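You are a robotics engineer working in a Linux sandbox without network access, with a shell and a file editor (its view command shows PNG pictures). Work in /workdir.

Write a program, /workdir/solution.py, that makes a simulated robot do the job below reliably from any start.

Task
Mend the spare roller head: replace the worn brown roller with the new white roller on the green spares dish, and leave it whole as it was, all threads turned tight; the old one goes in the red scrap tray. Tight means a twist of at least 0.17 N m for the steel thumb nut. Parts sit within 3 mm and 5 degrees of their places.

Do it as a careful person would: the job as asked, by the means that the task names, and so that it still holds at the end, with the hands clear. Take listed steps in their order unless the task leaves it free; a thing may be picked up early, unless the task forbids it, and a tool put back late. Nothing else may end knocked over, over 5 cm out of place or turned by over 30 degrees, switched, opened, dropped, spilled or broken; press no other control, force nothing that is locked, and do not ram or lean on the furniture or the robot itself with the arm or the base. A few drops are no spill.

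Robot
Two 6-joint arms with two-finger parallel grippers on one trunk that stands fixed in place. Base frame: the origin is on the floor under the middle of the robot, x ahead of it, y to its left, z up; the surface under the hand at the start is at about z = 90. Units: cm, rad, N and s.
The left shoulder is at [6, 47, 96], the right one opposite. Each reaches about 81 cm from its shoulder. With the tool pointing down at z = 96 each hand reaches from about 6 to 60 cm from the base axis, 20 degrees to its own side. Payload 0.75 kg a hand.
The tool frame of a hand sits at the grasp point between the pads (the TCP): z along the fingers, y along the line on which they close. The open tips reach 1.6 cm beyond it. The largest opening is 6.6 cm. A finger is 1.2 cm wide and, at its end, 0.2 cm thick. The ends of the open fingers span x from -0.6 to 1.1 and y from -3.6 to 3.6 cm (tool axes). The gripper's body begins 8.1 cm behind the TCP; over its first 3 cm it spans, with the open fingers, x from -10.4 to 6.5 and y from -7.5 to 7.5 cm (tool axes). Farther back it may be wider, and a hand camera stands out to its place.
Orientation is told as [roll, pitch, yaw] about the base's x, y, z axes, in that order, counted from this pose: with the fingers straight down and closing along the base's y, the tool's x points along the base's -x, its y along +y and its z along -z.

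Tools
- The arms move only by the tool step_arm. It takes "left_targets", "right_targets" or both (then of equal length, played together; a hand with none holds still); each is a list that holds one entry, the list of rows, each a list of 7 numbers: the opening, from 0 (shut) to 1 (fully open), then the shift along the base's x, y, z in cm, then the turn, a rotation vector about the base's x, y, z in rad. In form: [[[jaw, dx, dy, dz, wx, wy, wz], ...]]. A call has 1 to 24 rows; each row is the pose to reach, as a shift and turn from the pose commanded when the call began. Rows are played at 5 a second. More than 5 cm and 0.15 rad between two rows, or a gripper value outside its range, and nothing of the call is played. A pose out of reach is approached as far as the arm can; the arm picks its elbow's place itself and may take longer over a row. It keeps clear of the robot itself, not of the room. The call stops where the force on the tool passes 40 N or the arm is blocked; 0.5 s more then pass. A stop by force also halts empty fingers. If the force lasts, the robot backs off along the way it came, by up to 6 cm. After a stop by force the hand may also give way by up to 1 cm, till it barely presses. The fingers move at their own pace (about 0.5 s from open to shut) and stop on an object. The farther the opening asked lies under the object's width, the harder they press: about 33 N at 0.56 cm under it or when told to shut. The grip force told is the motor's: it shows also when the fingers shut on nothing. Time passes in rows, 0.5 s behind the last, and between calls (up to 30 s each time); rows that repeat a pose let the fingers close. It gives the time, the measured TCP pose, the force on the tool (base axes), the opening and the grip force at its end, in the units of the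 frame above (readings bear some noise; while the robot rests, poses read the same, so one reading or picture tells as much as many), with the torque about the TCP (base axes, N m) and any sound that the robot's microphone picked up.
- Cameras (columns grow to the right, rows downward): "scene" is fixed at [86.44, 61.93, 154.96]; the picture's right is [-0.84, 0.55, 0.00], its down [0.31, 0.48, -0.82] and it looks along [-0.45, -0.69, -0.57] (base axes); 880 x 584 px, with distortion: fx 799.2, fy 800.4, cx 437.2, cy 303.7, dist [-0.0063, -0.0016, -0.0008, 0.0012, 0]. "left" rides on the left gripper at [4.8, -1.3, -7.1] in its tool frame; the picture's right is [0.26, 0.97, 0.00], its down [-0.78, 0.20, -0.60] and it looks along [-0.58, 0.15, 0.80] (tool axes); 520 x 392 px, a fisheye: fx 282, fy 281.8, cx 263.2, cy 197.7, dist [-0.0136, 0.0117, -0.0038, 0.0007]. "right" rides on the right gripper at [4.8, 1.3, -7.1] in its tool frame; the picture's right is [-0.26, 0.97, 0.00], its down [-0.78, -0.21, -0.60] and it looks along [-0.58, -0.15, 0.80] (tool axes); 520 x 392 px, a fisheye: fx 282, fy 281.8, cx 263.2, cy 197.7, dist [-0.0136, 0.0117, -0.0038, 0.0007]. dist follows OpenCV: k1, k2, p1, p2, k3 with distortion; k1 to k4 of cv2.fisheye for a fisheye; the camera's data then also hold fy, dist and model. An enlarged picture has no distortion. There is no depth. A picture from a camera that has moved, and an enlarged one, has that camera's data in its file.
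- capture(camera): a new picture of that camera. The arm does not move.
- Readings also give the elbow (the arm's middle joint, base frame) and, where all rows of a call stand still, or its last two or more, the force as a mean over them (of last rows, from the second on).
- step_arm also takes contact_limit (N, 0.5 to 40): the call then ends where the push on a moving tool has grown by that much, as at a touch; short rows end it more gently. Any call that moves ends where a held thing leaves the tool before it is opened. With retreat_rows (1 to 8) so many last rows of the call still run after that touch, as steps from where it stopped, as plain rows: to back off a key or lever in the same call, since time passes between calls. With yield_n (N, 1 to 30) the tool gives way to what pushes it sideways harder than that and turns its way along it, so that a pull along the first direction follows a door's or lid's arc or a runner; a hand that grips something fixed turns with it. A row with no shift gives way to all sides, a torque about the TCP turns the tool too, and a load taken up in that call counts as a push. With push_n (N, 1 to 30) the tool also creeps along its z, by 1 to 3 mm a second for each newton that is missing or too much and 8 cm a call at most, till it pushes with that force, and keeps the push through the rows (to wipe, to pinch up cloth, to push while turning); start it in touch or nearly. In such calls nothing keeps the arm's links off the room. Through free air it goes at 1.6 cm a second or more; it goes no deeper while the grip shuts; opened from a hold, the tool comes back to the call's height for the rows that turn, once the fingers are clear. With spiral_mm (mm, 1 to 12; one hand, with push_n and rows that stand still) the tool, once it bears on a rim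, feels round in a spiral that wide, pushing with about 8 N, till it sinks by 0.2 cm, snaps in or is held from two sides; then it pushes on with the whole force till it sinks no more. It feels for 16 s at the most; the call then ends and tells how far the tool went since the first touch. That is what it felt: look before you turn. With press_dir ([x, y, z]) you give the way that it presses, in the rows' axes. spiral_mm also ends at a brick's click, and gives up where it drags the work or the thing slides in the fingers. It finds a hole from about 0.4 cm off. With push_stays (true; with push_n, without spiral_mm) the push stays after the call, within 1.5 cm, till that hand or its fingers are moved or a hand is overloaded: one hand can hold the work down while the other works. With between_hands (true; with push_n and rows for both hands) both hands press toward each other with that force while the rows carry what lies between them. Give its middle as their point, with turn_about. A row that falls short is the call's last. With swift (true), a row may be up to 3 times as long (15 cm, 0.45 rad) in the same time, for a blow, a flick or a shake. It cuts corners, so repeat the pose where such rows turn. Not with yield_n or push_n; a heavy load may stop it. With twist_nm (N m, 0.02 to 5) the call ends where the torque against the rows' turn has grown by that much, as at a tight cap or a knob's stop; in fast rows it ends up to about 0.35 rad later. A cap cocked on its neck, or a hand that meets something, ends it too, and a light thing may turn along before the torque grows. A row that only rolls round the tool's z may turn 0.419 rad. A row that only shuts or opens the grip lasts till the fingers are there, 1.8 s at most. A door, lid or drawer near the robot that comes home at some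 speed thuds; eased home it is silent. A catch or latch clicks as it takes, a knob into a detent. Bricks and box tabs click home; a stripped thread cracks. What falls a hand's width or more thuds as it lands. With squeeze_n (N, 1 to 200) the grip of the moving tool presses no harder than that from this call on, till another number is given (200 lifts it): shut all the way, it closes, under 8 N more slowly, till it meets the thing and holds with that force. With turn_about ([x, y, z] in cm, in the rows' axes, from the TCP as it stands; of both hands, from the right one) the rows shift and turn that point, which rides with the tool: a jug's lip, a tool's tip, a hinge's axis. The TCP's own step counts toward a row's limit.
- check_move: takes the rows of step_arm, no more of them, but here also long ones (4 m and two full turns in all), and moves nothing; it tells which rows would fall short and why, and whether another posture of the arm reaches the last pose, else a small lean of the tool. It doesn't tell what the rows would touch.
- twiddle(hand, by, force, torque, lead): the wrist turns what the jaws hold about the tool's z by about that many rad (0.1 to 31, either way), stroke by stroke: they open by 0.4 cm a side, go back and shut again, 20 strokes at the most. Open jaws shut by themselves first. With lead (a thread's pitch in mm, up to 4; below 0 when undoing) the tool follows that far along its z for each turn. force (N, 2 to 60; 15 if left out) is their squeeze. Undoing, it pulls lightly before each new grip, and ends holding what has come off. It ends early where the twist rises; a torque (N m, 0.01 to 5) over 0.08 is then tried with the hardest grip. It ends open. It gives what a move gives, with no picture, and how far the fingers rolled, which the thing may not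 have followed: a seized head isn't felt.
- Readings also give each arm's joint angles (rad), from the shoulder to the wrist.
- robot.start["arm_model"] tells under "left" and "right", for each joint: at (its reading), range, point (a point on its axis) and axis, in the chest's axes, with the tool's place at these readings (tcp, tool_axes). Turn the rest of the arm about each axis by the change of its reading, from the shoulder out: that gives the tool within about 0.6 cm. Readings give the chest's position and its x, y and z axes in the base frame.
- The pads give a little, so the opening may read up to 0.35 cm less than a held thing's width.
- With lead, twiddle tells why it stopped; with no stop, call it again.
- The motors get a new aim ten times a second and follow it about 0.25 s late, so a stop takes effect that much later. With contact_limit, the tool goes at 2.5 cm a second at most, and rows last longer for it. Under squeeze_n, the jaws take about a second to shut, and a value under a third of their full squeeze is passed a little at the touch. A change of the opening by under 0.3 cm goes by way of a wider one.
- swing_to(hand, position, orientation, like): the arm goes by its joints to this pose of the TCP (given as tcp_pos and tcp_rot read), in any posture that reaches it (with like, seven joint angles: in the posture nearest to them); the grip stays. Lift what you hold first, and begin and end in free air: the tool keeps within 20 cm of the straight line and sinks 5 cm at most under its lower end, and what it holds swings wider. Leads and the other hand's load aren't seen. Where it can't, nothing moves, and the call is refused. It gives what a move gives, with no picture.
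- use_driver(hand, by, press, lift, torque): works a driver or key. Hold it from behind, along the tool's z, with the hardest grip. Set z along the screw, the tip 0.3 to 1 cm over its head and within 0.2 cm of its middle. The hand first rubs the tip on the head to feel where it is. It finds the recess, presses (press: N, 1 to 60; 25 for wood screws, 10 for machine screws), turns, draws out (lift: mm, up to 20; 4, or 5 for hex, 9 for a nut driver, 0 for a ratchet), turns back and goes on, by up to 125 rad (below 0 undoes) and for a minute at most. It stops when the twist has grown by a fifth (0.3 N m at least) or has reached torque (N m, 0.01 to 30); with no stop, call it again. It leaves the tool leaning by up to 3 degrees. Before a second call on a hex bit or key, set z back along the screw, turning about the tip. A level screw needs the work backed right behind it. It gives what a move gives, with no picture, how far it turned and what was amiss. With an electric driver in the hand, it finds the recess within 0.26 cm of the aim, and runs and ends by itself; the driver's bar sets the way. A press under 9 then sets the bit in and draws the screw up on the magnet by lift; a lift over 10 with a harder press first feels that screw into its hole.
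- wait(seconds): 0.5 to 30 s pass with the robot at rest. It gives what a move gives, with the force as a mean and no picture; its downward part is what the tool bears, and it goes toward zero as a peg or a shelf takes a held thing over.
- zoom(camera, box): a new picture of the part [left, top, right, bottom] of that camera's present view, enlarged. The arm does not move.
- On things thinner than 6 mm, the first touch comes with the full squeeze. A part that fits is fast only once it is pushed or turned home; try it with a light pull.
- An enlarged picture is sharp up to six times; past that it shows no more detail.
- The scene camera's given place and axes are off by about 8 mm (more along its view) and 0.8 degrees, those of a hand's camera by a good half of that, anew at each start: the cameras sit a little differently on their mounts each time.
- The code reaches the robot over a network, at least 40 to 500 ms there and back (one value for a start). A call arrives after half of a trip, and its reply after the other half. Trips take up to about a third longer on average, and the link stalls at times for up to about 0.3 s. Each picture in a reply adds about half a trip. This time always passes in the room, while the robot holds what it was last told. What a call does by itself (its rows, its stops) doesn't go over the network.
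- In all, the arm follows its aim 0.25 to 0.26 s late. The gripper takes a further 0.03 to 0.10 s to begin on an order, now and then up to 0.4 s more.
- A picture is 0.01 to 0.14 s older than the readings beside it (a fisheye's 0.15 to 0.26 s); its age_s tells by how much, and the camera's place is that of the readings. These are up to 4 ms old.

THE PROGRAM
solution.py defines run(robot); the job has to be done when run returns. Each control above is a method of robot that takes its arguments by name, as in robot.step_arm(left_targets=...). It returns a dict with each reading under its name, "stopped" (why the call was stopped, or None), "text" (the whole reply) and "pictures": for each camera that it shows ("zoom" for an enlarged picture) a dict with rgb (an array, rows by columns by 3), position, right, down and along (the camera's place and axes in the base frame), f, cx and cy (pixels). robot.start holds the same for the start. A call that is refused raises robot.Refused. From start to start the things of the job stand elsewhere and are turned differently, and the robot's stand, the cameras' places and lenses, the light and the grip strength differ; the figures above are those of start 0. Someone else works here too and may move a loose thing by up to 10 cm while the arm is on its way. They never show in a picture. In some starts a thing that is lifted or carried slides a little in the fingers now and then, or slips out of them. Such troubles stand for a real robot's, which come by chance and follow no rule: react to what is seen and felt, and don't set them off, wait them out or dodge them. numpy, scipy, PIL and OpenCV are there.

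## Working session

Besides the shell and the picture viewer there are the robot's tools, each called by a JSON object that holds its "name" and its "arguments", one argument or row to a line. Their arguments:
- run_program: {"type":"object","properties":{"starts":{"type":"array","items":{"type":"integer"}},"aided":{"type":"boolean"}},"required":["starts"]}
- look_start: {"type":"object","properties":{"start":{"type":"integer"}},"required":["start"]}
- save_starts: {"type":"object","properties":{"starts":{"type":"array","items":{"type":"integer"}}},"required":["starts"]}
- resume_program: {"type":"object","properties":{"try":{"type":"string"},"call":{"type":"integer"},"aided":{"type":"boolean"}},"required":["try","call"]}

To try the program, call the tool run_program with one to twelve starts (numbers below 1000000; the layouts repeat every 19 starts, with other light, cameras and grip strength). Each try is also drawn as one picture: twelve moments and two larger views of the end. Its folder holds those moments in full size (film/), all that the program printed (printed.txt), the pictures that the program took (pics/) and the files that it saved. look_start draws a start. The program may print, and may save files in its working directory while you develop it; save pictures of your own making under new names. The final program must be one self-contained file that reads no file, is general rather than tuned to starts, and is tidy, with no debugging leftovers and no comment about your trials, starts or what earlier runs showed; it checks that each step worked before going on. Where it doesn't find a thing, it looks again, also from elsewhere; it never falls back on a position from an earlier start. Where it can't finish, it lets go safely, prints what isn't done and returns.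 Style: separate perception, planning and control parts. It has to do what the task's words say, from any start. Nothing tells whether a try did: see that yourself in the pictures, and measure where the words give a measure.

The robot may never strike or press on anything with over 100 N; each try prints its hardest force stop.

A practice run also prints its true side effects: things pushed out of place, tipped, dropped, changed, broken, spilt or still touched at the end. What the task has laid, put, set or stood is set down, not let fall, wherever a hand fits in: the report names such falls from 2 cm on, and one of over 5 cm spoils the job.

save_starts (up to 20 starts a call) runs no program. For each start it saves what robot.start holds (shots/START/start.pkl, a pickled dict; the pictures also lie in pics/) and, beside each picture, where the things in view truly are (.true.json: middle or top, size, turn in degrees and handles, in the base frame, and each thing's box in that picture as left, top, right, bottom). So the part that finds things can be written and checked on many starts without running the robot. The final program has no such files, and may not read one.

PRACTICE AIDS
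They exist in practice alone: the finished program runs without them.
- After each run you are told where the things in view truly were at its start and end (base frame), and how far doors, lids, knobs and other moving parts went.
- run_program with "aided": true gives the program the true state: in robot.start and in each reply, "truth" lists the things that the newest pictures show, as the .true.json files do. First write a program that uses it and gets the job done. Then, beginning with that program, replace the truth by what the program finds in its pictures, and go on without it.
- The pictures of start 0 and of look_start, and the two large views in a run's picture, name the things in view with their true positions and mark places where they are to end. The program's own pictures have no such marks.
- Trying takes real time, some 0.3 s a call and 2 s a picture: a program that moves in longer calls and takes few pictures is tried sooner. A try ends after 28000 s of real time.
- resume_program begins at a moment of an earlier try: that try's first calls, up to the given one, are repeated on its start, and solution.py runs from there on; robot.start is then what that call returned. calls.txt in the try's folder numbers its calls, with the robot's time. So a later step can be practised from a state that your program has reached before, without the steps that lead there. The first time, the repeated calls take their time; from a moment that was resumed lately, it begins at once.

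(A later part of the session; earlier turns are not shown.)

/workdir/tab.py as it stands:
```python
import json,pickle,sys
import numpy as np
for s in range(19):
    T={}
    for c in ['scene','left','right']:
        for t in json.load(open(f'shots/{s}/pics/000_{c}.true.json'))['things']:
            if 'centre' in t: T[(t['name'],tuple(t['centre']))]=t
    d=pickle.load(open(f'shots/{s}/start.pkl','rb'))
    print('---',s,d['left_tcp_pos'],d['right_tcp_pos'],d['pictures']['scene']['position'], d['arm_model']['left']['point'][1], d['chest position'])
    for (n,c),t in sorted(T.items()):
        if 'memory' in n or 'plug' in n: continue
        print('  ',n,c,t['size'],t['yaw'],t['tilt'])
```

View /workdir/v/m.png

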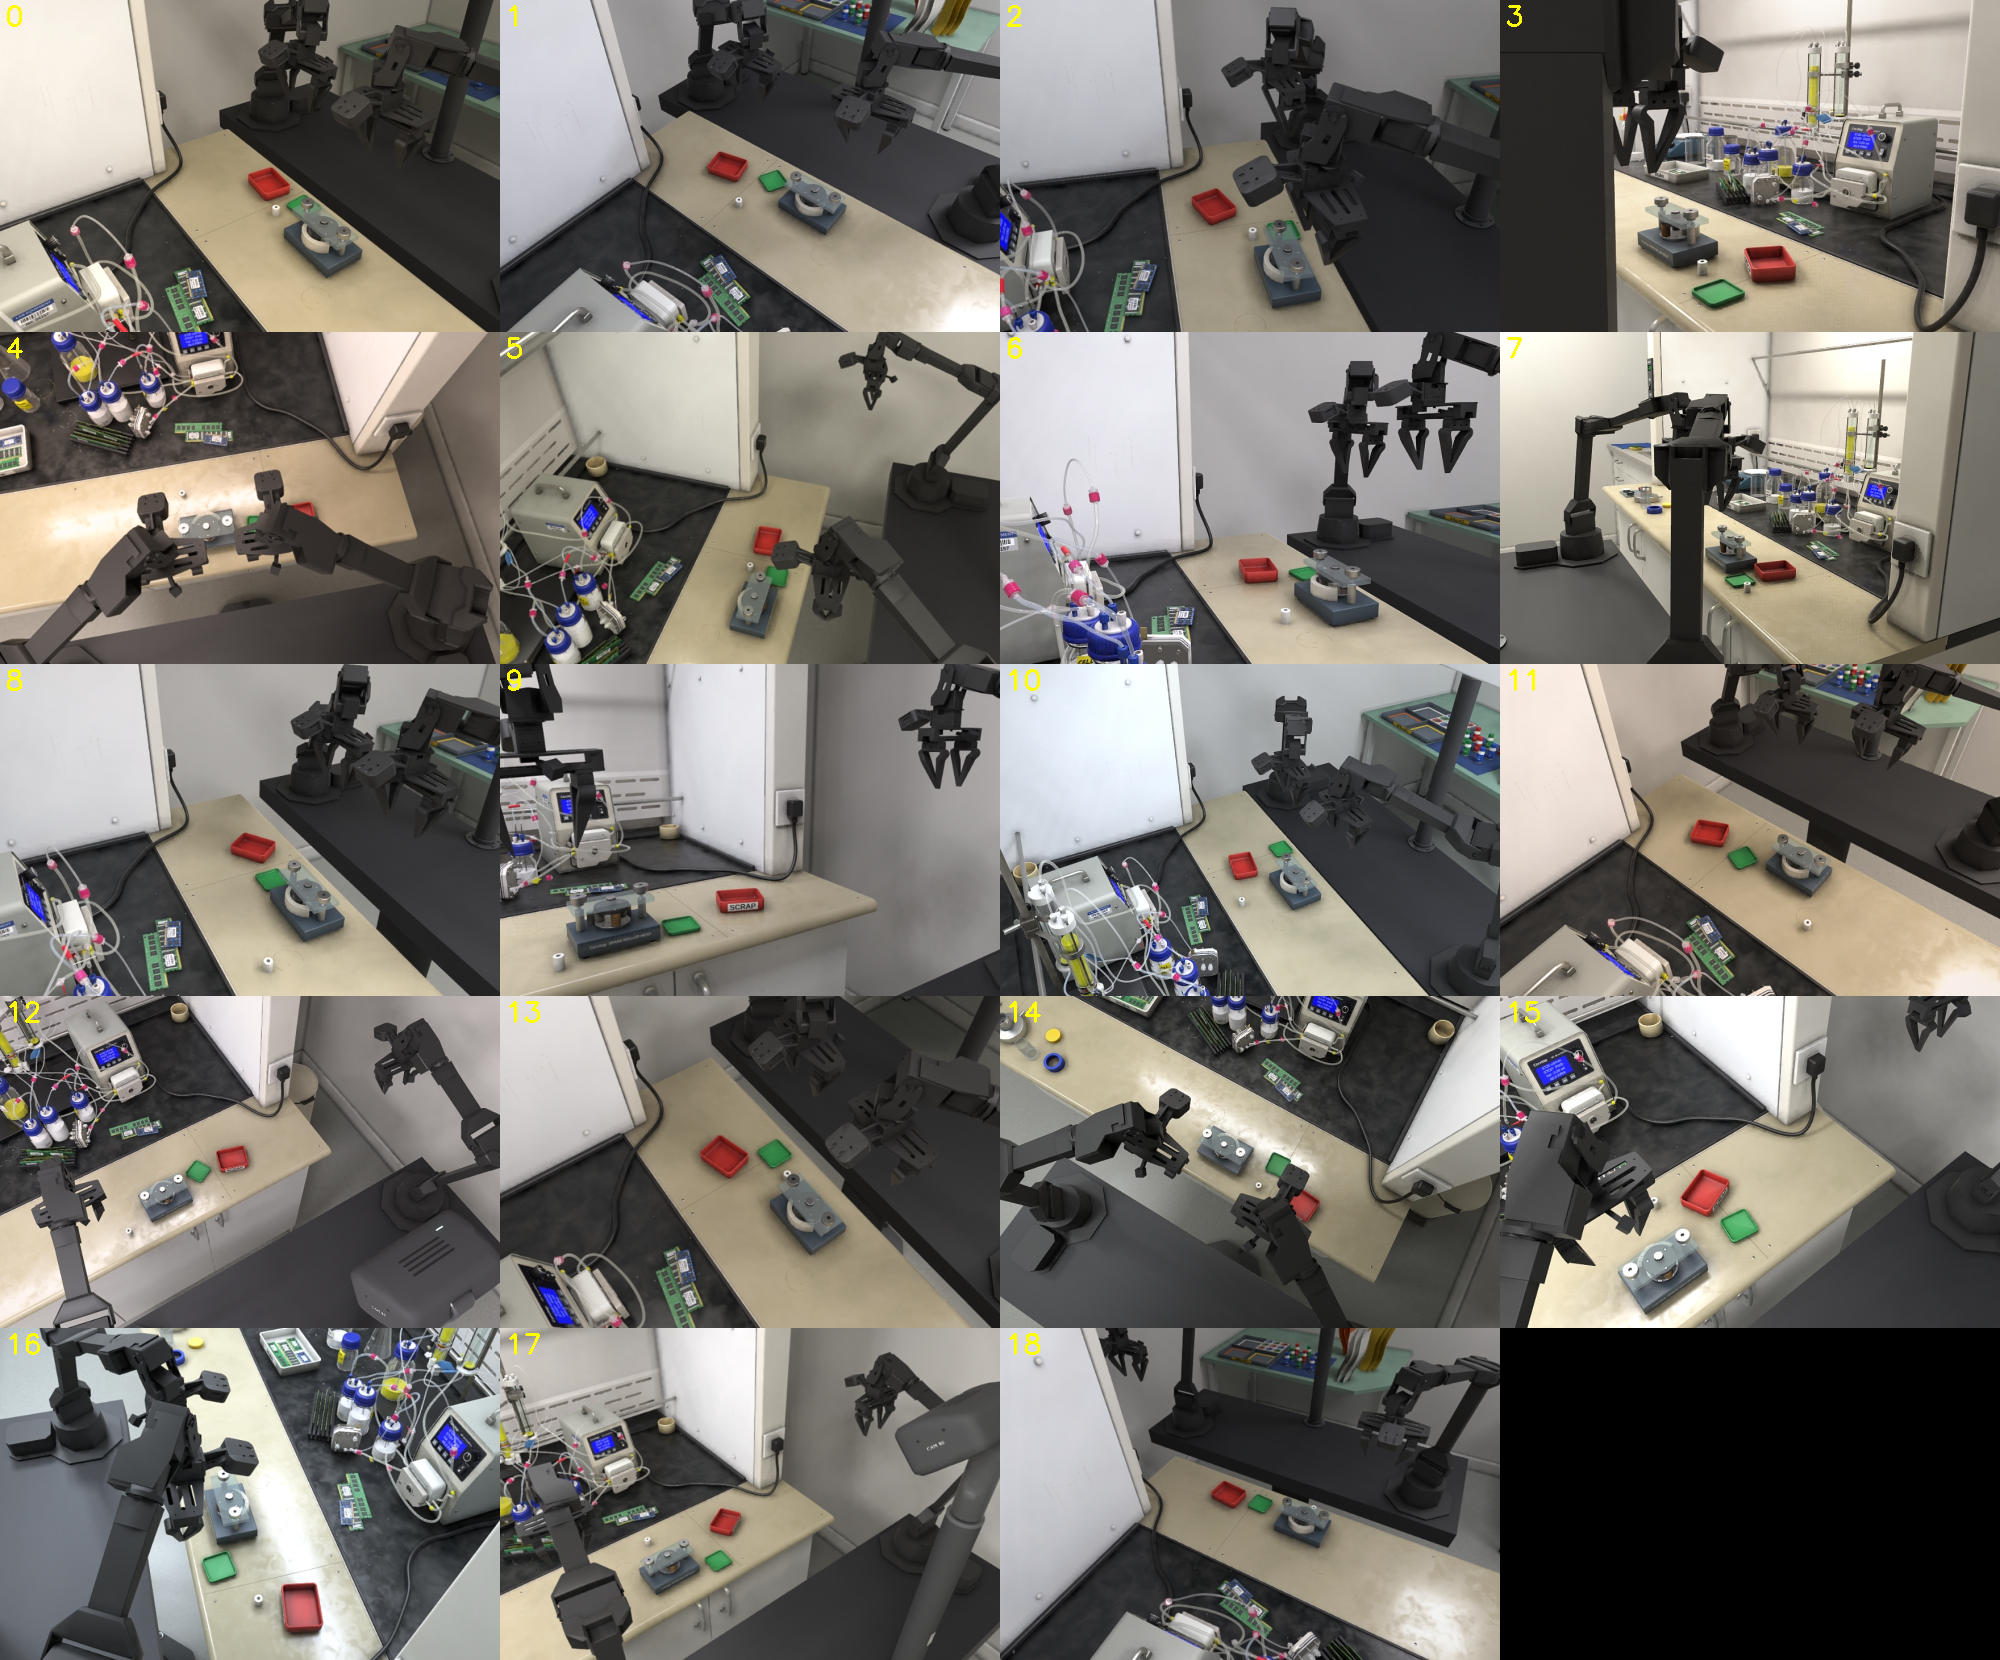

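```bash
cd /workdir; cat > solution.py <<'E'
import numpy as np, cv2, os, pickle
from scipy.spatial.transform import Rotation as Rot
def run(robot):
    print(os.getcwd(), os.listdir('.'))
    print([m for m in dir(robot) if not m.startswith('_')])
    s=robot.start
    print(s.keys())
    print(s.get('truth'))
    r=robot.zoom(camera='scene',box=[490,330,650,490])
    print(r['text']); print({k:v for k,v in r['pictures']['zoom'].items() if k!='rgb'}, r['pictures']['zoom']['rgb'].shape)
    r=robot.zoom(camera='left',box=[120,70,290,210])
    print(r['text']); print({k:v for k,v in r['pictures']['zoom'].items() if k!='rgb'}, r['pictures']['zoom']['rgb'].shape)
    # move
    rows=[[1,-4*k/5,-4*k/5,-8*k/5,0,0,0] for k in range(1,6)]
    r=robot.step_arm(left_targets=[rows])
    print(r['text'], r.keys(), r['pictures'].keys())
    r=robot.capture(camera='left'); print(r['text'])
    r=robot.zoom(camera='left',box=[130,100,390,296])
    rows=[[1,0,0,0,0,-0.1*k,0] for k in range(1,6)]
    r=robot.step_arm(left_targets=[rows])
    print(r['text'])
    r=robot.zoom(camera='left',box=[130,0,390,196])
    rows=[[0,0,0,0,0,0,0] for k in range(1,6)]
    r=robot.step_arm(left_targets=[rows])
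    print(r['text'])
    r=robot.wait(seconds=0.5); print(r['text'], r.keys())
    r=robot.check_move(left_targets=[[[1,0,0,0,0,0,2]]]); print(r)
E
```

```text
(no output)
```

{"name": "run_program", "arguments": {
  "starts": [0],
  "aided": true
}}

```text
start 0: the program ran to its end; ended at 7 s after 10 calls; force stops 0; side effects: none; picture: runs/003_start0/film.png
truly, at the start (base frame, cm): white roller middle [39.2, 1.2, 91.1], turned -51.0 degrees; white roller middle [39.1, 13.2, 94.7], turned -90.0 degrees; white roller middle [39.1, 16.8, 94.7], turned -90.0 degrees; black rotor plate middle [38.0, 15.0, 96.8], turned -90.0 degrees; clear head cover middle [38.0, 15.0, 97.0], turned -90.0 degrees; steel thumb nut middle [38.0, 20.2, 98.2], turned -90.0 degrees; steel thumb nut middle [38.0, 9.8, 98.2], turned -90.0 degrees; worn brown roller middle [35.9, 15.0, 94.7], turned -90.0 degrees; red scrap tray top [34.8, -7.7, 90.4], turned -96.0 degrees; red scrap tray middle [34.8, -7.7, 91.2], turned -96.0 degrees; spare roller head middle [38.0, 15.0, 94.2], turned -90.0 degrees; green spares dish middle [32.5, 2.9, 90.4], turned -85.0 degrees; pump plug middle [50.7, -32.7, 107.0], turned -90.0 degrees; laptop memory module middle [63.6, 9.3, 90.5], turned 72.0 degrees; memory module middle [65.1, 11.0, 90.2], turned -99.0 degrees; memory module middle [68.3, 13.7, 90.1], turned -99.0 degrees
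truly, at the end (base frame, cm): white roller middle [39.2, 1.2, 91.1], turned -51.0 degrees; white roller middle [39.1, 13.2, 94.7], turned -90.0 degrees; white roller middle [39.1, 16.8, 94.7], turned -90.0 degrees; black rotor plate middle [38.0, 15.0, 96.8], turned -90.0 degrees; clear head cover middle [38.0, 15.0, 97.0], turned -90.0 degrees; steel thumb nut middle [38.0, 20.2, 98.2], turned -90.0 degrees; steel thumb nut middle [38.0, 9.8, 98.2], turned -90.0 degrees; worn brown roller middle [35.9, 15.0, 94.7], turned -90.0 degrees; red scrap tray top [34.8, -7.7, 90.4], turned -96.0 degrees; spare roller head middle [38.0, 15.0, 94.2], turned -90.0 degrees; green spares dish middle [32.5, 2.9, 90.4], turned -85.0 degrees; red scrap tray middle [34.8, -7.7, 91.2], turned -96.0 degrees; pump plug middle [50.7, -32.7, 107.0], turned -90.0 degrees; laptop memory module middle [63.6, 9.3, 90.5], turned 72.0 degrees; memory module middle [65.1, 11.0, 90.2], turned -99.0 degrees; memory module middle [68.3, 13.7, 90.1], turned -99.0 degrees
angles', 'left_elbow', 'right_tcp_pos', 'right_tcp_rot', 'right_contact_force', 'right_mean force', 'right_torque', 'right_gripper_width', 'right_grasp_force', 'right_joint angles', 'right_elbow', 'chest position', 'chest axes', 'truth', 'pictures'])
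{'stopped': None, 'text': 'every row is in reach', 'every row is in reach': '', 'truth': [{'name': 'white roller', 'centre': [39.2, 1.2, 91.1], 'size': [1.6, 1.6, 2.2], 'yaw': -51.0, 'tilt': 0, 'foot_top_z': [90.0, 92.2]}, {'name': 'white roller', 'centre': [39.1, 13.2, 94.7], 'size': [1.6, 1.6, 2.2], 'yaw': -90.0, 'tilt': 0, 'foot_top_z': [93.6, 95.8]}, {'name': 'white roller', 'centre': [39.1, 16.8, 94.7], 'size': [1.6, 1.6, 2.2], 'yaw': -90.0, 'tilt': 0, 'foot_top_z': [93.6, 95.8]}, {'name': 'black rotor plate', 'centre': [38.0, 15.0, 96.8], 'size': [5.8, 5.8, 2.0], 'yaw': -90.0, 'tilt': 0, 'foot_top_z': [95.8, 97.8]}, {'name': 'clear head cover', 'centre': [38.0, 15.0, 97.0], 'size': [13.2, 5.4, 0.9], 'yaw': -90.0, 'tilt': 0, 'foot_top_z': [96.5, 97.4]}, {'name': 'steel thumb nut', 'centre': [38.0, 20.2, 98.2], 'size': [2.5, 2.5, 1.6], 'yaw': -90.0, 'tilt': 0, 'foot_top_z': [97.4, 99.0]}, {'name': 'steel thumb nut', 'centre': [38.0, 9.8, 98.2], 'size': [2.5, 2.5, 1.6], 'yaw': -90.0, 'tilt': 0, 'foot_top_z': [97.4, 99.0]}, {'name': 'worn brown roller', 'centre': [35.9, 15.0, 94.7], 'size': [1.6, 1.6, 2.2], 'yaw': -90.0, 'tilt': 0, 'foot_top_z': [93.6, 95.8]}, {'name': 'red scrap tray', 'top': [34.8, -7.7, 90.4], 'size': [8.2, 6.2], 'yaw': -96.0}, {'name': 'spare roller head', 'centre': [38.0, 15.0, 94.2], 'size': [13.5, 9.0, 8.4], 'yaw': -90.0, 'tilt': 0, 'foot_top_z': [90.0, 98.4]}, {'name': 'green spares dish', 'centre': [32.5, 2.9, 90.4], 'size': [6.0, 6.0, 0.9], 'yaw': -85.0, 'tilt': 0, 'foot_top_z': [90.0, 90.9]}, {'name': 'red scrap tray', 'centre': [34.8, -7.7, 91.2], 'size': [9.0, 7.0, 2.5], 'yaw': -96.0, 'tilt': 0, 'foot_top_z': [90.0, 92.5]}, {'name': 'pump plug', 'centre': [50.7, -32.7, 107.0], 'size': [3.6, 4.0, 4.5], 'yaw': -90.0, 'tilt': 90, 'foot_top_z':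 [105.0, 109.0]}, {'name': 'laptop memory module', 'centre': [63.6, 9.3, 90.5], 'size': [6.8, 3.0, 0.3], 'yaw': 72.0, 'tilt': 2, 'foot_top_z': [90.2, 90.7]}, {'name': 'memory module', 'centre': [65.1, 11.0, 90.2], 'size': [13.3, 3.2, 0.3], 'yaw': -99.0, 'tilt': 2, 'foot_top_z': [90.0, 90.5]}, {'name': 'memory module', 'centre': [68.3, 13.7, 90.1], 'size': [13.3, 3.0, 0.2], 'yaw': -99.0, 'tilt': 0, 'foot_top_z': [90.0, 90.2]}], 'pictures': {}}
```

```bash
cd /workdir; ls -R runs/003_start0; cat runs/003_start0/calls.txt; grep -v "^\[{'name" runs/003_start0/printed.txt | cut -c1-700 | head -150
```

```text
runs/003_start0:
calls.txt
film
film.png
pics
printed.txt
solution.py

runs/003_start0/film:
00_0s.png
01_0s.png
02_0s.png
03_6s.png
04_6s.png
05_6s.png
06_6s.png
07_6s.png
08_6s.png
09_7s.png
10_7s.png
11_7s.png

runs/003_start0/pics:
000_left.json
000_left.png
000_right.json
000_right.png
000_scene.json
000_scene.png
001_zoom.json
001_zoom.png
002_zoom.json
002_zoom.png
004_left.json
004_left.png
005_zoom.json
005_zoom.png
007_zoom.json
007_zoom.png
1 0.1 s zoom
2 0.2 s zoom
3 1.9 s step_arm
4 2.0 s capture
5 2.1 s zoom
6 3.8 s step_arm
7 3.9 s zoom
8 5.9 s step_arm
9 7.0 s wait
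10 7.1 s check_move
/workdir/runs/003_start0 ['.link', 'solution.py', 'printed.txt', 'pics']
['Refused', 'start']
dict_keys(['stopped', 'text', 'time_s', 'left_tcp_pos', 'left_tcp_rot', 'left_contact_force', 'left_torque', 'left_gripper_width', 'left_grasp_force', 'left_joint angles', 'left_elbow', 'right_tcp_pos', 'right_tcp_rot', 'right_contact_force', 'right_torque', 'right_gripper_width', 'right_grasp_force', 'right_joint angles', 'right_elbow', 'chest position', 'chest axes', 'truth', 'pictures', 'arm_model'])
3.63 times; it has an f, cx and cy of its own
{'position': array([ 86.44,  61.93, 154.96]), 'right': array([-0.8368,  0.5475,  0.    ]), 'down': array([ 0.3136,  0.4794, -0.8197]), 'along': array([-0.4488, -0.6859, -0.5729]), 'f': 2899.8, 'cx': -41.9, 'cy': -95.4, 'age_s': 0.084} (580, 880, 3)
2.60 times; it has an f, cx and cy of its own
{'position': array([ 25.33,  17.46, 119.58]), 'right': array([-0.2534,  0.9672,  0.017 ]), 'down': array([0.7843, 0.1951, 0.5889]), 'along': array([ 0.5662,  0.1626, -0.808 ]), 'f': 732.0, 'cx': 444.7, 'cy': 440.6, 'age_s': 0.233} (520, 520, 3)
time_s: 1.9
left_tcp_pos: [26.24, 15.09, 104.5]
left_tcp_rot: [0.014, 0.01, -0.003]
left_contact_force: [1.7, -2.3, 1.5]
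left_torque: [0.09, -0.02, -0.03]
left_gripper_width: 6.63
left_grasp_force: 0.1
left_joint angles: [1.005, 0.075, 0.0, 1.531, 0.002, 1.555, 1.002]
left_elbow: [10.51, 40.19, 125.63]
right_tcp_pos: [28.01, -6.96, 112.2]
right_tcp_rot: [-0.018, 0.012, 0.009]
right_contact_force: [1.4, 3.4, 1.5]
right_torque: [-0.04, 0.05, -0.01]
right_gripper_width: 6.58
right_grasp_force: 0.0
right_joint angles: [1.066, 0.456, 0.0, 0.71, 0.003, 1.997, 1.059]
right_elbow: [14.95, -30.8, 120.39]
left joints allow a turn about the tool's z of: [4.014, -1.92]
chest position: [0.0, 0.01, 96.01]
chest axes: [[1.0, 0.0, 0.0], [0.0, 1.0, 0.0], [0.0, 0.0, 1.0]] dict_keys(['stopped', 'text', 'time_s', 'left_tcp_pos', 'left_tcp_rot', 'left_contact_force', 'left_torque', 'left_gripper_width', 'left_grasp_force', 'left_joint angles', 'left_elbow', 'right_tcp_pos', 'right_tcp_rot', 'right_contact_force', 'right_torque', 'right_gripper_width', 'right_grasp_force', 'right_joint angles', 'right_elbow', "left joints allow a turn about the tool's z of", 'chest position', 'chest axes', 'truth', 'pictures']) dict_keys([])
taken
time_s: 3.8
left_tcp_pos: [26.08, 14.97, 104.15]
left_tcp_rot: [0.026, -0.483, -0.011]
left_contact_force: [2.7, -4.2, 1.0]
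left_torque: [0.04, 0.04, 0.02]
left_gripper_width: 6.63
left_grasp_force: 0.0
left_joint angles: [1.25, -0.047, 0.0, 1.766, -0.48, 1.312, 1.344]
left_elbow: [7.5, 42.87, 125.98]
right_tcp_pos: [28.0, -6.96, 112.2]
right_tcp_rot: [-0.018, 0.012, 0.009]
right_contact_force: [1.9, 2.0, 1.7]
right_torque: [-0.05, 0.04, 0.03]
right_gripper_width: 6.58
right_grasp_force: 0.0
right_joint angles: [1.066, 0.456, 0.0, 0.71, 0.003, 1.997, 1.059]
right_elbow: [14.84, -30.82, 120.31]
left joints allow a turn about the tool's z of: [4.363, -1.571]
chest position: [0.0, 0.01, 96.01]
chest axes: [[1.0, 0.0, 0.0], [0.0, 1.0, 0.0], [0.0, 0.0, 1.0]]
time_s: 5.9
left_tcp_pos: [26.07, 15.01, 104.19]
left_tcp_rot: [0.023, -0.491, -0.014]
left_contact_force: [0.7, -4.5, 0.4]
left_mean force: [1.81, -4.14, 1.11]
left_torque: [0.1, -0.03, 0.04]
left_gripper_width: 0.01
left_grasp_force: 26.4
left_joint angles: [1.253, -0.052, 0.0, 1.773, -0.487, 1.306, 1.346]
left_elbow: [7.86, 43.01, 126.3]
right_tcp_pos: [28.0, -6.96, 112.19]
right_tcp_rot: [-0.018, 0.012, 0.009]
right_contact_force: [1.2, 2.6, 1.0]
right_mean force: [1.18, 2.0, 1.57]
right_torque: [-0.02, 0.03, 0.04]
right_gripper_width: 6.58
right_grasp_force: 0.0
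right_joint angles: [1.066, 0.456, 0.0, 0.71, 0.003, 1.997, 1.059]
right_elbow: [14.84, -30.82, 120.31]
left joints allow a turn about the tool's z of: [4.363, -1.571]
chest position: [0.0, 0.01, 96.01]
chest axes: [[1.0, 0.0, 0.0], [0.0, 1.0, 0.0], [0.0, 0.0, 1.0]]
time_s: 7.0
left_tcp_pos: [26.06, 15.02, 104.19]
left_tcp_rot: [0.023, -0.491, -0.014]
left_contact_force: [1.6, -4.5, 0.2]
left_mean force: [1.43, -3.76, 0.88]
left_torque: [0.06, 0.0, 0.01]
left_gripper_width: 0.01
left_grasp_force: 25.4
left_joint angles: [1.253, -0.052, 0.0, 1.773, -0.487, 1.306, 1.346]
left_elbow: [7.86, 43.01, 126.3]
right_tcp_pos: [28.0, -6.96, 112.19]
right_tcp_rot: [-0.018, 0.012, 0.009]
right_contact_force: [0.9, 2.8, 1.4]
right_mean force: [1.37, 1.91, 1.27]
right_torque: [-0.06, 0.05, -0.02]
right_gripper_width: 6.58
right_grasp_force: 0.2
right_joint angles: [1.066, 0.456, 0.0, 0.712, 0.002, 1.997, 1.059]
right_elbow: [14.84, -30.82, 120.31]
chest position: [0.0, 0.01, 96.01]
chest axes: [[1.0, 0.0, 0.0], [0.0, 1.0, 0.0], [0.0, 0.0, 1.0]] dict_keys(['stopped', 'text', 'time_s', 'left_tcp_pos', 'left_tcp_rot', 'left_contact_force', 'left_mean force', 'left_torque', 'left_gripper_width', 'left_grasp_force', 'left_joint angles', 'left_elbow', 'right_tcp_pos', 'right_tcp_rot', 'right_contact_force', 'right_mean force', 'right_torque', 'right_gripper_width', 'right_grasp_force', 'right_joint angles', 'right_elbow', 'chest position', 'chest axes', 'truth', 'pictures'])
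{'stopped': None, 'text': 'every row is in reach', 'every row is in reach': '', 'truth': [{'name': 'white roller', 'centre': [39.2, 1.2, 91.1], 'size': [1.6, 1.6, 2.2], 'yaw': -51.0, 'tilt': 0, 'foot_top_z': [90.0, 92.2]}, {'name': 'white roller', 'centre': [39.1, 13.2, 94.7], 'size': [1.6, 1.6, 2.2], 'yaw': -90.0, 'tilt': 0, 'foot_top_z': [93.6, 95.8]}, {'name': 'white roller', 'centre': [39.1, 16.8, 94.7], 'size': [1.6, 1.6, 2.2], 'yaw': -90.0, 'tilt': 0, 'foot_top_z': [93.6, 95.8]}, {'name': 'black rotor plate', 'centre': [38.0, 15.0, 96.8], 'size': [5.8, 5.8, 2.0], 'yaw': -90.0, 'tilt': 0, 'foot_top_z': [95.8, 97.8]}, {'name': 'clear head cover', 'centre': [38.0, 15.0, 97.0], 'size': [13
```

View /workdir/runs/003_start0/pics/001_zoom.png

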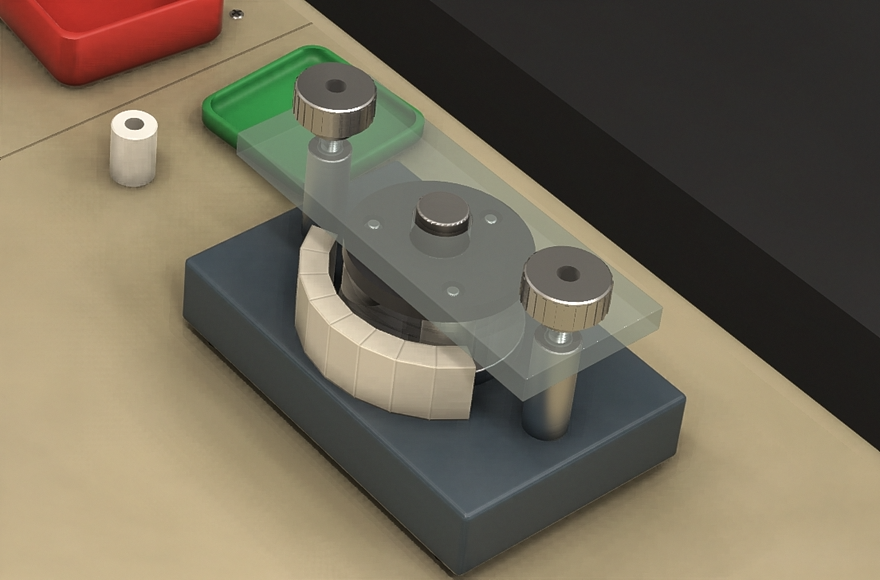

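View /workdir/runs/003_start0/pics/005_zoom.png

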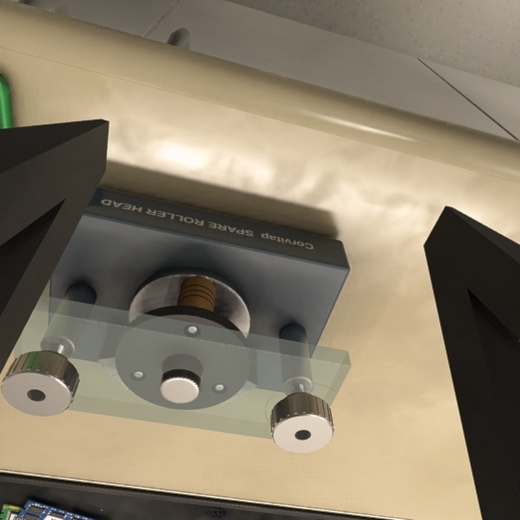

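View /workdir/runs/003_start0/pics/007_zoom.png

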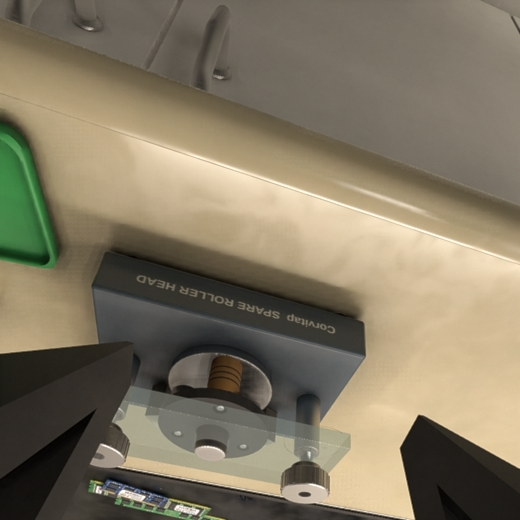

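View /workdir/runs/003_start0/film.png

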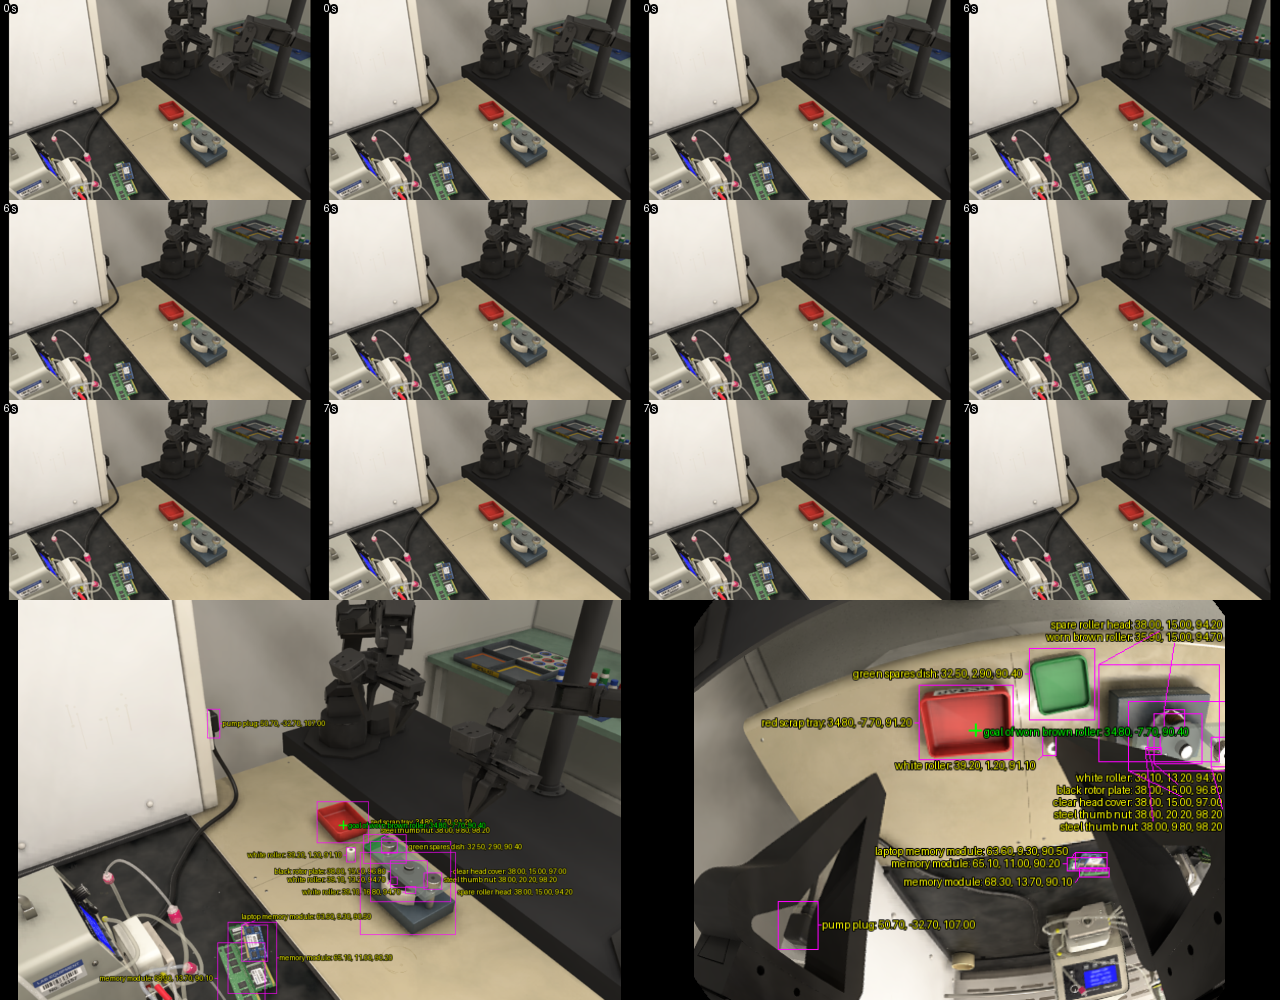

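```bash
cd /workdir
mkdir -p dev; cat > dev/base.py <<'E'
import numpy as np, cv2, pickle, os
from scipy.spatial.transform import Rotation as Rot
R0=np.diag([-1.,1,-1])
def rpy(r): return Rot.from_euler('xyz',r).as_matrix()@R0
def rv(v): return Rot.from_rotvec(v).as_matrix()
def lg(R): return Rot.from_matrix(R).as_rotvec()
class Rig:
    def __init__(s,robot):
        s.robot=robot; s.r=robot.start; s.jaw={'left':1.,'right':1.}; s.log=[]
    def take(s,r,tag=''):
        if 'left_tcp_pos' in r: s.r=r
        s.log.append((tag,{k:v for k,v in r.items() if k!='text'},s.r if 'left_tcp_pos' not in r else None))
        return r
    def pose(s,h): return np.array(s.r[h+'_tcp_pos']),rpy(s.r[h+'_tcp_rot'])
    def step(s,h,d=(0,0,0),w=(0,0,0),jaw=None,hold=0,sp=2.5,wsp=0.12,**kw):
        if jaw is not None: s.jaw[h]=jaw
        d=np.array(d,float); w=np.array(w,float)
        n=int(max(1,np.ceil(np.linalg.norm(d)/sp),np.ceil(np.linalg.norm(w)/wsp)))
        m=24-hold
        if n>m:
            k=int(np.ceil(n/m))
            for i in range(k): r=s.step(h,d/k,w/k,None,hold if i==k-1 else 0,sp,wsp,**kw)
            return r
        rows=[[s.jaw[h],*(d*k/n),*(w*k/n)] for k in range(1,n+1)]
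        rows+= [rows[-1]]*hold
        return s.take(s.robot.step_arm(**{h+'_targets':[[[float(x) for x in r] for r in rows]]},**kw),'step')
    def goto(s,h,p,R,it=2,**kw):
        for i in range(it):
            p0,Rc=s.pose(h)
            r=s.step(h,np.array(p)-p0,lg(R@Rc.T),**kw)
        return r
    def cap(s,c,tag='cap'): return s.take(s.robot.capture(camera=c),tag)['pictures'][c]
    def zoom(s,c,box,tag='zoom'): return s.take(s.robot.zoom(camera=c,box=[int(b) for b in box]),tag)['pictures']['zoom']
    def wait(s,t=.5): return s.take(s.robot.wait(seconds=t),'wait')
    def save(s,name='log.pkl'): pickle.dump((s.robot.start,s.log),open(name,'wb'))
    def show(s,h,msg=''):
        r=s.r; print(msg,'t',r['time_s'],r[h+'_tcp_pos'],r[h+'_tcp_rot'],'F',r[h+'_contact_force'],'T',r[h+'_torque'],'w',r[h+'_gripper_width'],r[h+'_grasp_force'],'stop',r['stopped'])
def truth(r,name): return [t for t in r['truth'] if t['name']==name and 'centre' in t]
def project(c,P):
    P=np.atleast_2d(P)-c['position']
    X=np.stack([P@c['right'],P@c['down'],P@c['along']],-1)
    if c.get('model')=='fisheye':
        r=np.hypot(X[:,0],X[:,1])+1e-12; th=np.arctan2(r,X[:,2]); k=c['dist']
        td=th*(1+k[0]*th**2+k[1]*th**4+k[2]*th**6+k[3]*th**8); u=X[:,0]*td/r; v=X[:,1]*td/r
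    else:
        u=X[:,0]/X[:,2]; v=X[:,1]/X[:,2]
        if c.get('model')=='radial':
            k1,k2,p1,p2,k3=c['dist']; r2=u*u+v*v; g=1+k1*r2+k2*r2**2+k3*r2**3
            u,v=u*g+2*p1*u*v+p2*(r2+2*u*u), v*g+p1*(r2+2*v*v)+2*p2*u*v
    return np.stack([c['f']*u+c['cx'],c.get('fy',c['f'])*v+c['cy']],-1)
E
cat > solution.py <<'E'
import sys; sys.path.insert(0,'/workdir/dev')
from base import *
def run(robot):
    g=Rig(robot)
    H=np.array(truth(robot.start,'spare roller head')[0]['centre']); H[2]=90
    g.goto('right',[28,-35,115],R0,it=1)
    g.goto('left',[28,35,115],R0,it=1)
    sc=robot.start['pictures']['scene']
    for off,hw in [((0,0,5),75),((0,0,6),48),((0,5.2,6),48)]:
        u,v=project(sc,H+off)[0]
        g.zoom('scene',[u-hw,v-hw,u+hw,v+hw])
    for off,yaw,pitch in [((-3,0,17),0,0),((-3,0,12),0,0),((0,5.2,12),0,0),((0,0,12),1.57,0),((0,0,12),-1.57,0),((-3,0,15),0,0.5),((-6,0,8.5),0,-0.6)]:
        R=rv([0,0,yaw])@rv([0,pitch,0])@R0
        g.goto('left',H+off,R,hold=2); g.show('left',str((off,yaw,pitch)))
        g.cap('left')
        g.zoom('left',[153,88,373,308])
    g.save()
E
```

```text
(no output)
```

{"name": "run_program", "arguments": {
  "starts": [9],
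  "aided": true
}}

```text
start 9: the program ran to its end; ended at 46 s after 34 calls; force stops 0; side effects: none; picture: runs/004_start9/film.png
truly, at the start (base frame, cm): white roller middle [42.6, 24.7, 91.1], turned -114.0 degrees; white roller middle [49.1, 13.2, 94.7], turned -90.0 degrees; white roller middle [49.1, 16.8, 94.7], turned -90.0 degrees; black rotor plate middle [48.0, 15.0, 96.8], turned -90.0 degrees; clear head cover middle [48.0, 15.0, 97.0], turned -90.0 degrees; steel thumb nut middle [48.0, 20.2, 98.2], turned -90.0 degrees; steel thumb nut middle [48.0, 9.8, 98.2], turned -90.0 degrees; worn brown roller middle [45.9, 15.0, 94.7], turned -90.0 degrees; red scrap tray top [49.9, -11.2, 90.4], turned -110.0 degrees; spare roller head middle [48.0, 15.0, 94.2], turned -90.0 degrees; pump plug middle [60.7, -32.7, 107.0], turned -90.0 degrees; green spares dish middle [46.5, 3.3, 90.4], turned -97.0 degrees
truly, at the end (base frame, cm): white roller middle [42.6, 24.7, 91.1], turned -114.0 degrees; white roller middle [49.0, 13.2, 94.7], turned -90.0 degrees; white roller middle [49.0, 16.8, 94.7], turned -90.0 degrees; black rotor plate middle [48.0, 15.0, 96.8], turned -90.0 degrees; clear head cover middle [48.0, 15.0, 97.0], turned -90.0 degrees; steel thumb nut middle [48.0, 20.2, 98.2], turned -90.0 degrees; steel thumb nut middle [48.0, 9.8, 98.2], turned -90.0 degrees; worn brown roller middle [45.9, 15.0, 94.7], turned -90.0 degrees; red scrap tray top [49.9, -11.2, 90.4], turned -110.0 degrees; spare roller head middle [48.0, 15.0, 94.2], turned -90.0 degrees; green spares dish middle [46.5, 3.3, 90.4], turned -97.0 degrees; red scrap tray middle [49.9, -11.2, 91.2], turned -110.0 degrees; pump plug middle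 [60.7, -32.7, 107.0], turned -90.0 degrees; laptop memory module middle [73.6, 9.3, 90.5], turned 72.0 degrees; memory module middle [75.1, 11.0, 90.2], turned -99.0 degrees; memory module middle [78.3, 13.7, 90.1], turned -99.0 degrees
((-3, 0, 17), 0, 0) t 9.8 [45.0, 14.98, 106.95] [0.004, 0.002, -0.002] F [-7.3, 4.4, -4.3] T [-0.05, -0.01, 0.01] w 6.61 0.1 stop None
((-3, 0, 12), 0, 0) t 13.9 [44.87, 15.02, 101.64] [0.005, 0.009, -0.002] F [2.1, -1.8, -2.7] T [0.0, -0.02, -0.03] w 6.61 0.1 stop None
((0, 5.2, 12), 0, 0) t 18.1 [47.84, 20.14, 102.33] [-0.005, -0.003, -0.005] F [0.6, -1.1, -0.7] T [-0.04, -0.01, 0.03] w 6.61 0.1 stop None
((0, 0, 12), 1.57, 0) t 24.6 [48.15, 14.79, 100.87] [0.014, -0.016, 1.569] F [5.4, -4.6, 1.2] T [-0.01, -0.03, 0.04] w 6.61 0.0 stop None
((0, 0, 12), -1.57, 0) t 34.7 [47.76, 15.22, 101.95] [-0.004, 0.004, -1.569] F [-6.8, 5.3, -2.4] T [0.01, -0.05, 0.06] w 6.61 0.1 stop None
((-3, 0, 15), 0, 0.5) t 38.4 [47.15, 15.2, 102.83] [-0.061, 0.103, -1.246] F [-1.8, 2.6, -1.2] T [0.0, -0.05, -0.02] w 6.61 0.1 stop None
((-6, 0, 8.5), 0, -0.6) t 44.5 [41.79, 14.7, 98.4] [0.004, -0.597, 0.0] F [-0.1, -0.9, -1.8] T [0.05, -0.03, 0.09] w 6.61 0.1 stop None
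```

```bash
cd /workdir; ls runs/004_start9/pics/*.png; cat > dev/mont.py <<'E'
import sys,cv2,numpy as np
# mont.py out ncols width files...
out,n,w=sys.argv[1],int(sys.argv[2]),int(sys.argv[3])
ims=[]
for f in sys.argv[4:]:
    im=cv2.imread(f); h=int(im.shape[0]*w/im.shape[1]); im=cv2.resize(im,(w,h),interpolation=cv2.INTER_AREA if w<im.shape[1] else cv2.INTER_CUBIC)
    cv2.putText(im,f.split('/')[-1][:-4],(3,14),0,0.5,(0,255,255),1); ims.append(im)
while len(ims)%n: ims.append(ims[0]*0)
rows=[]
for i in range(0,len(ims),n):
    H=max(x.shape[0] for x in ims[i:i+n])
    rows.append(np.hstack([np.pad(x,((0,H-x.shape[0]),(0,0),(0,0))) for x in ims[i:i+n]]))
cv2.imwrite(out,np.vstack(rows))
E
cd runs/004_start9/pics; Z=($(ls *zoom.png)); python3 /workdir/dev/mont.py /workdir/v/a.png 2 880 ${Z[0]} ${Z[1]};  python3 /workdir/dev/mont.py /workdir/v/b.png 4 480 ${Z[@]:3};  python3 /workdir/dev/mont.py /workdir/v/c.png 4 480 0*_left.png
```

```text
runs/004_start9/pics/000_left.png
runs/004_start9/pics/000_right.png
runs/004_start9/pics/000_scene.png
runs/004_start9/pics/003_zoom.png
runs/004_start9/pics/004_zoom.png
runs/004_start9/pics/005_zoom.png
runs/004_start9/pics/009_left.png
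runs/004_start9/pics/010_zoom.png
runs/004_start9/pics/014_left.png
runs/004_start9/pics/015_zoom.png
runs/004_start9/pics/018_left.png
runs/004_start9/pics/019_zoom.png
runs/004_start9/pics/024_left.png
runs/004_start9/pics/025_zoom.png
runs/004_start9/pics/030_left.png
runs/004_start9/pics/031_zoom.png
runs/004_start9/pics/035_left.png
runs/004_start9/pics/036_zoom.png
runs/004_start9/pics/040_left.png
runs/004_start9/pics/041_zoom.png
```

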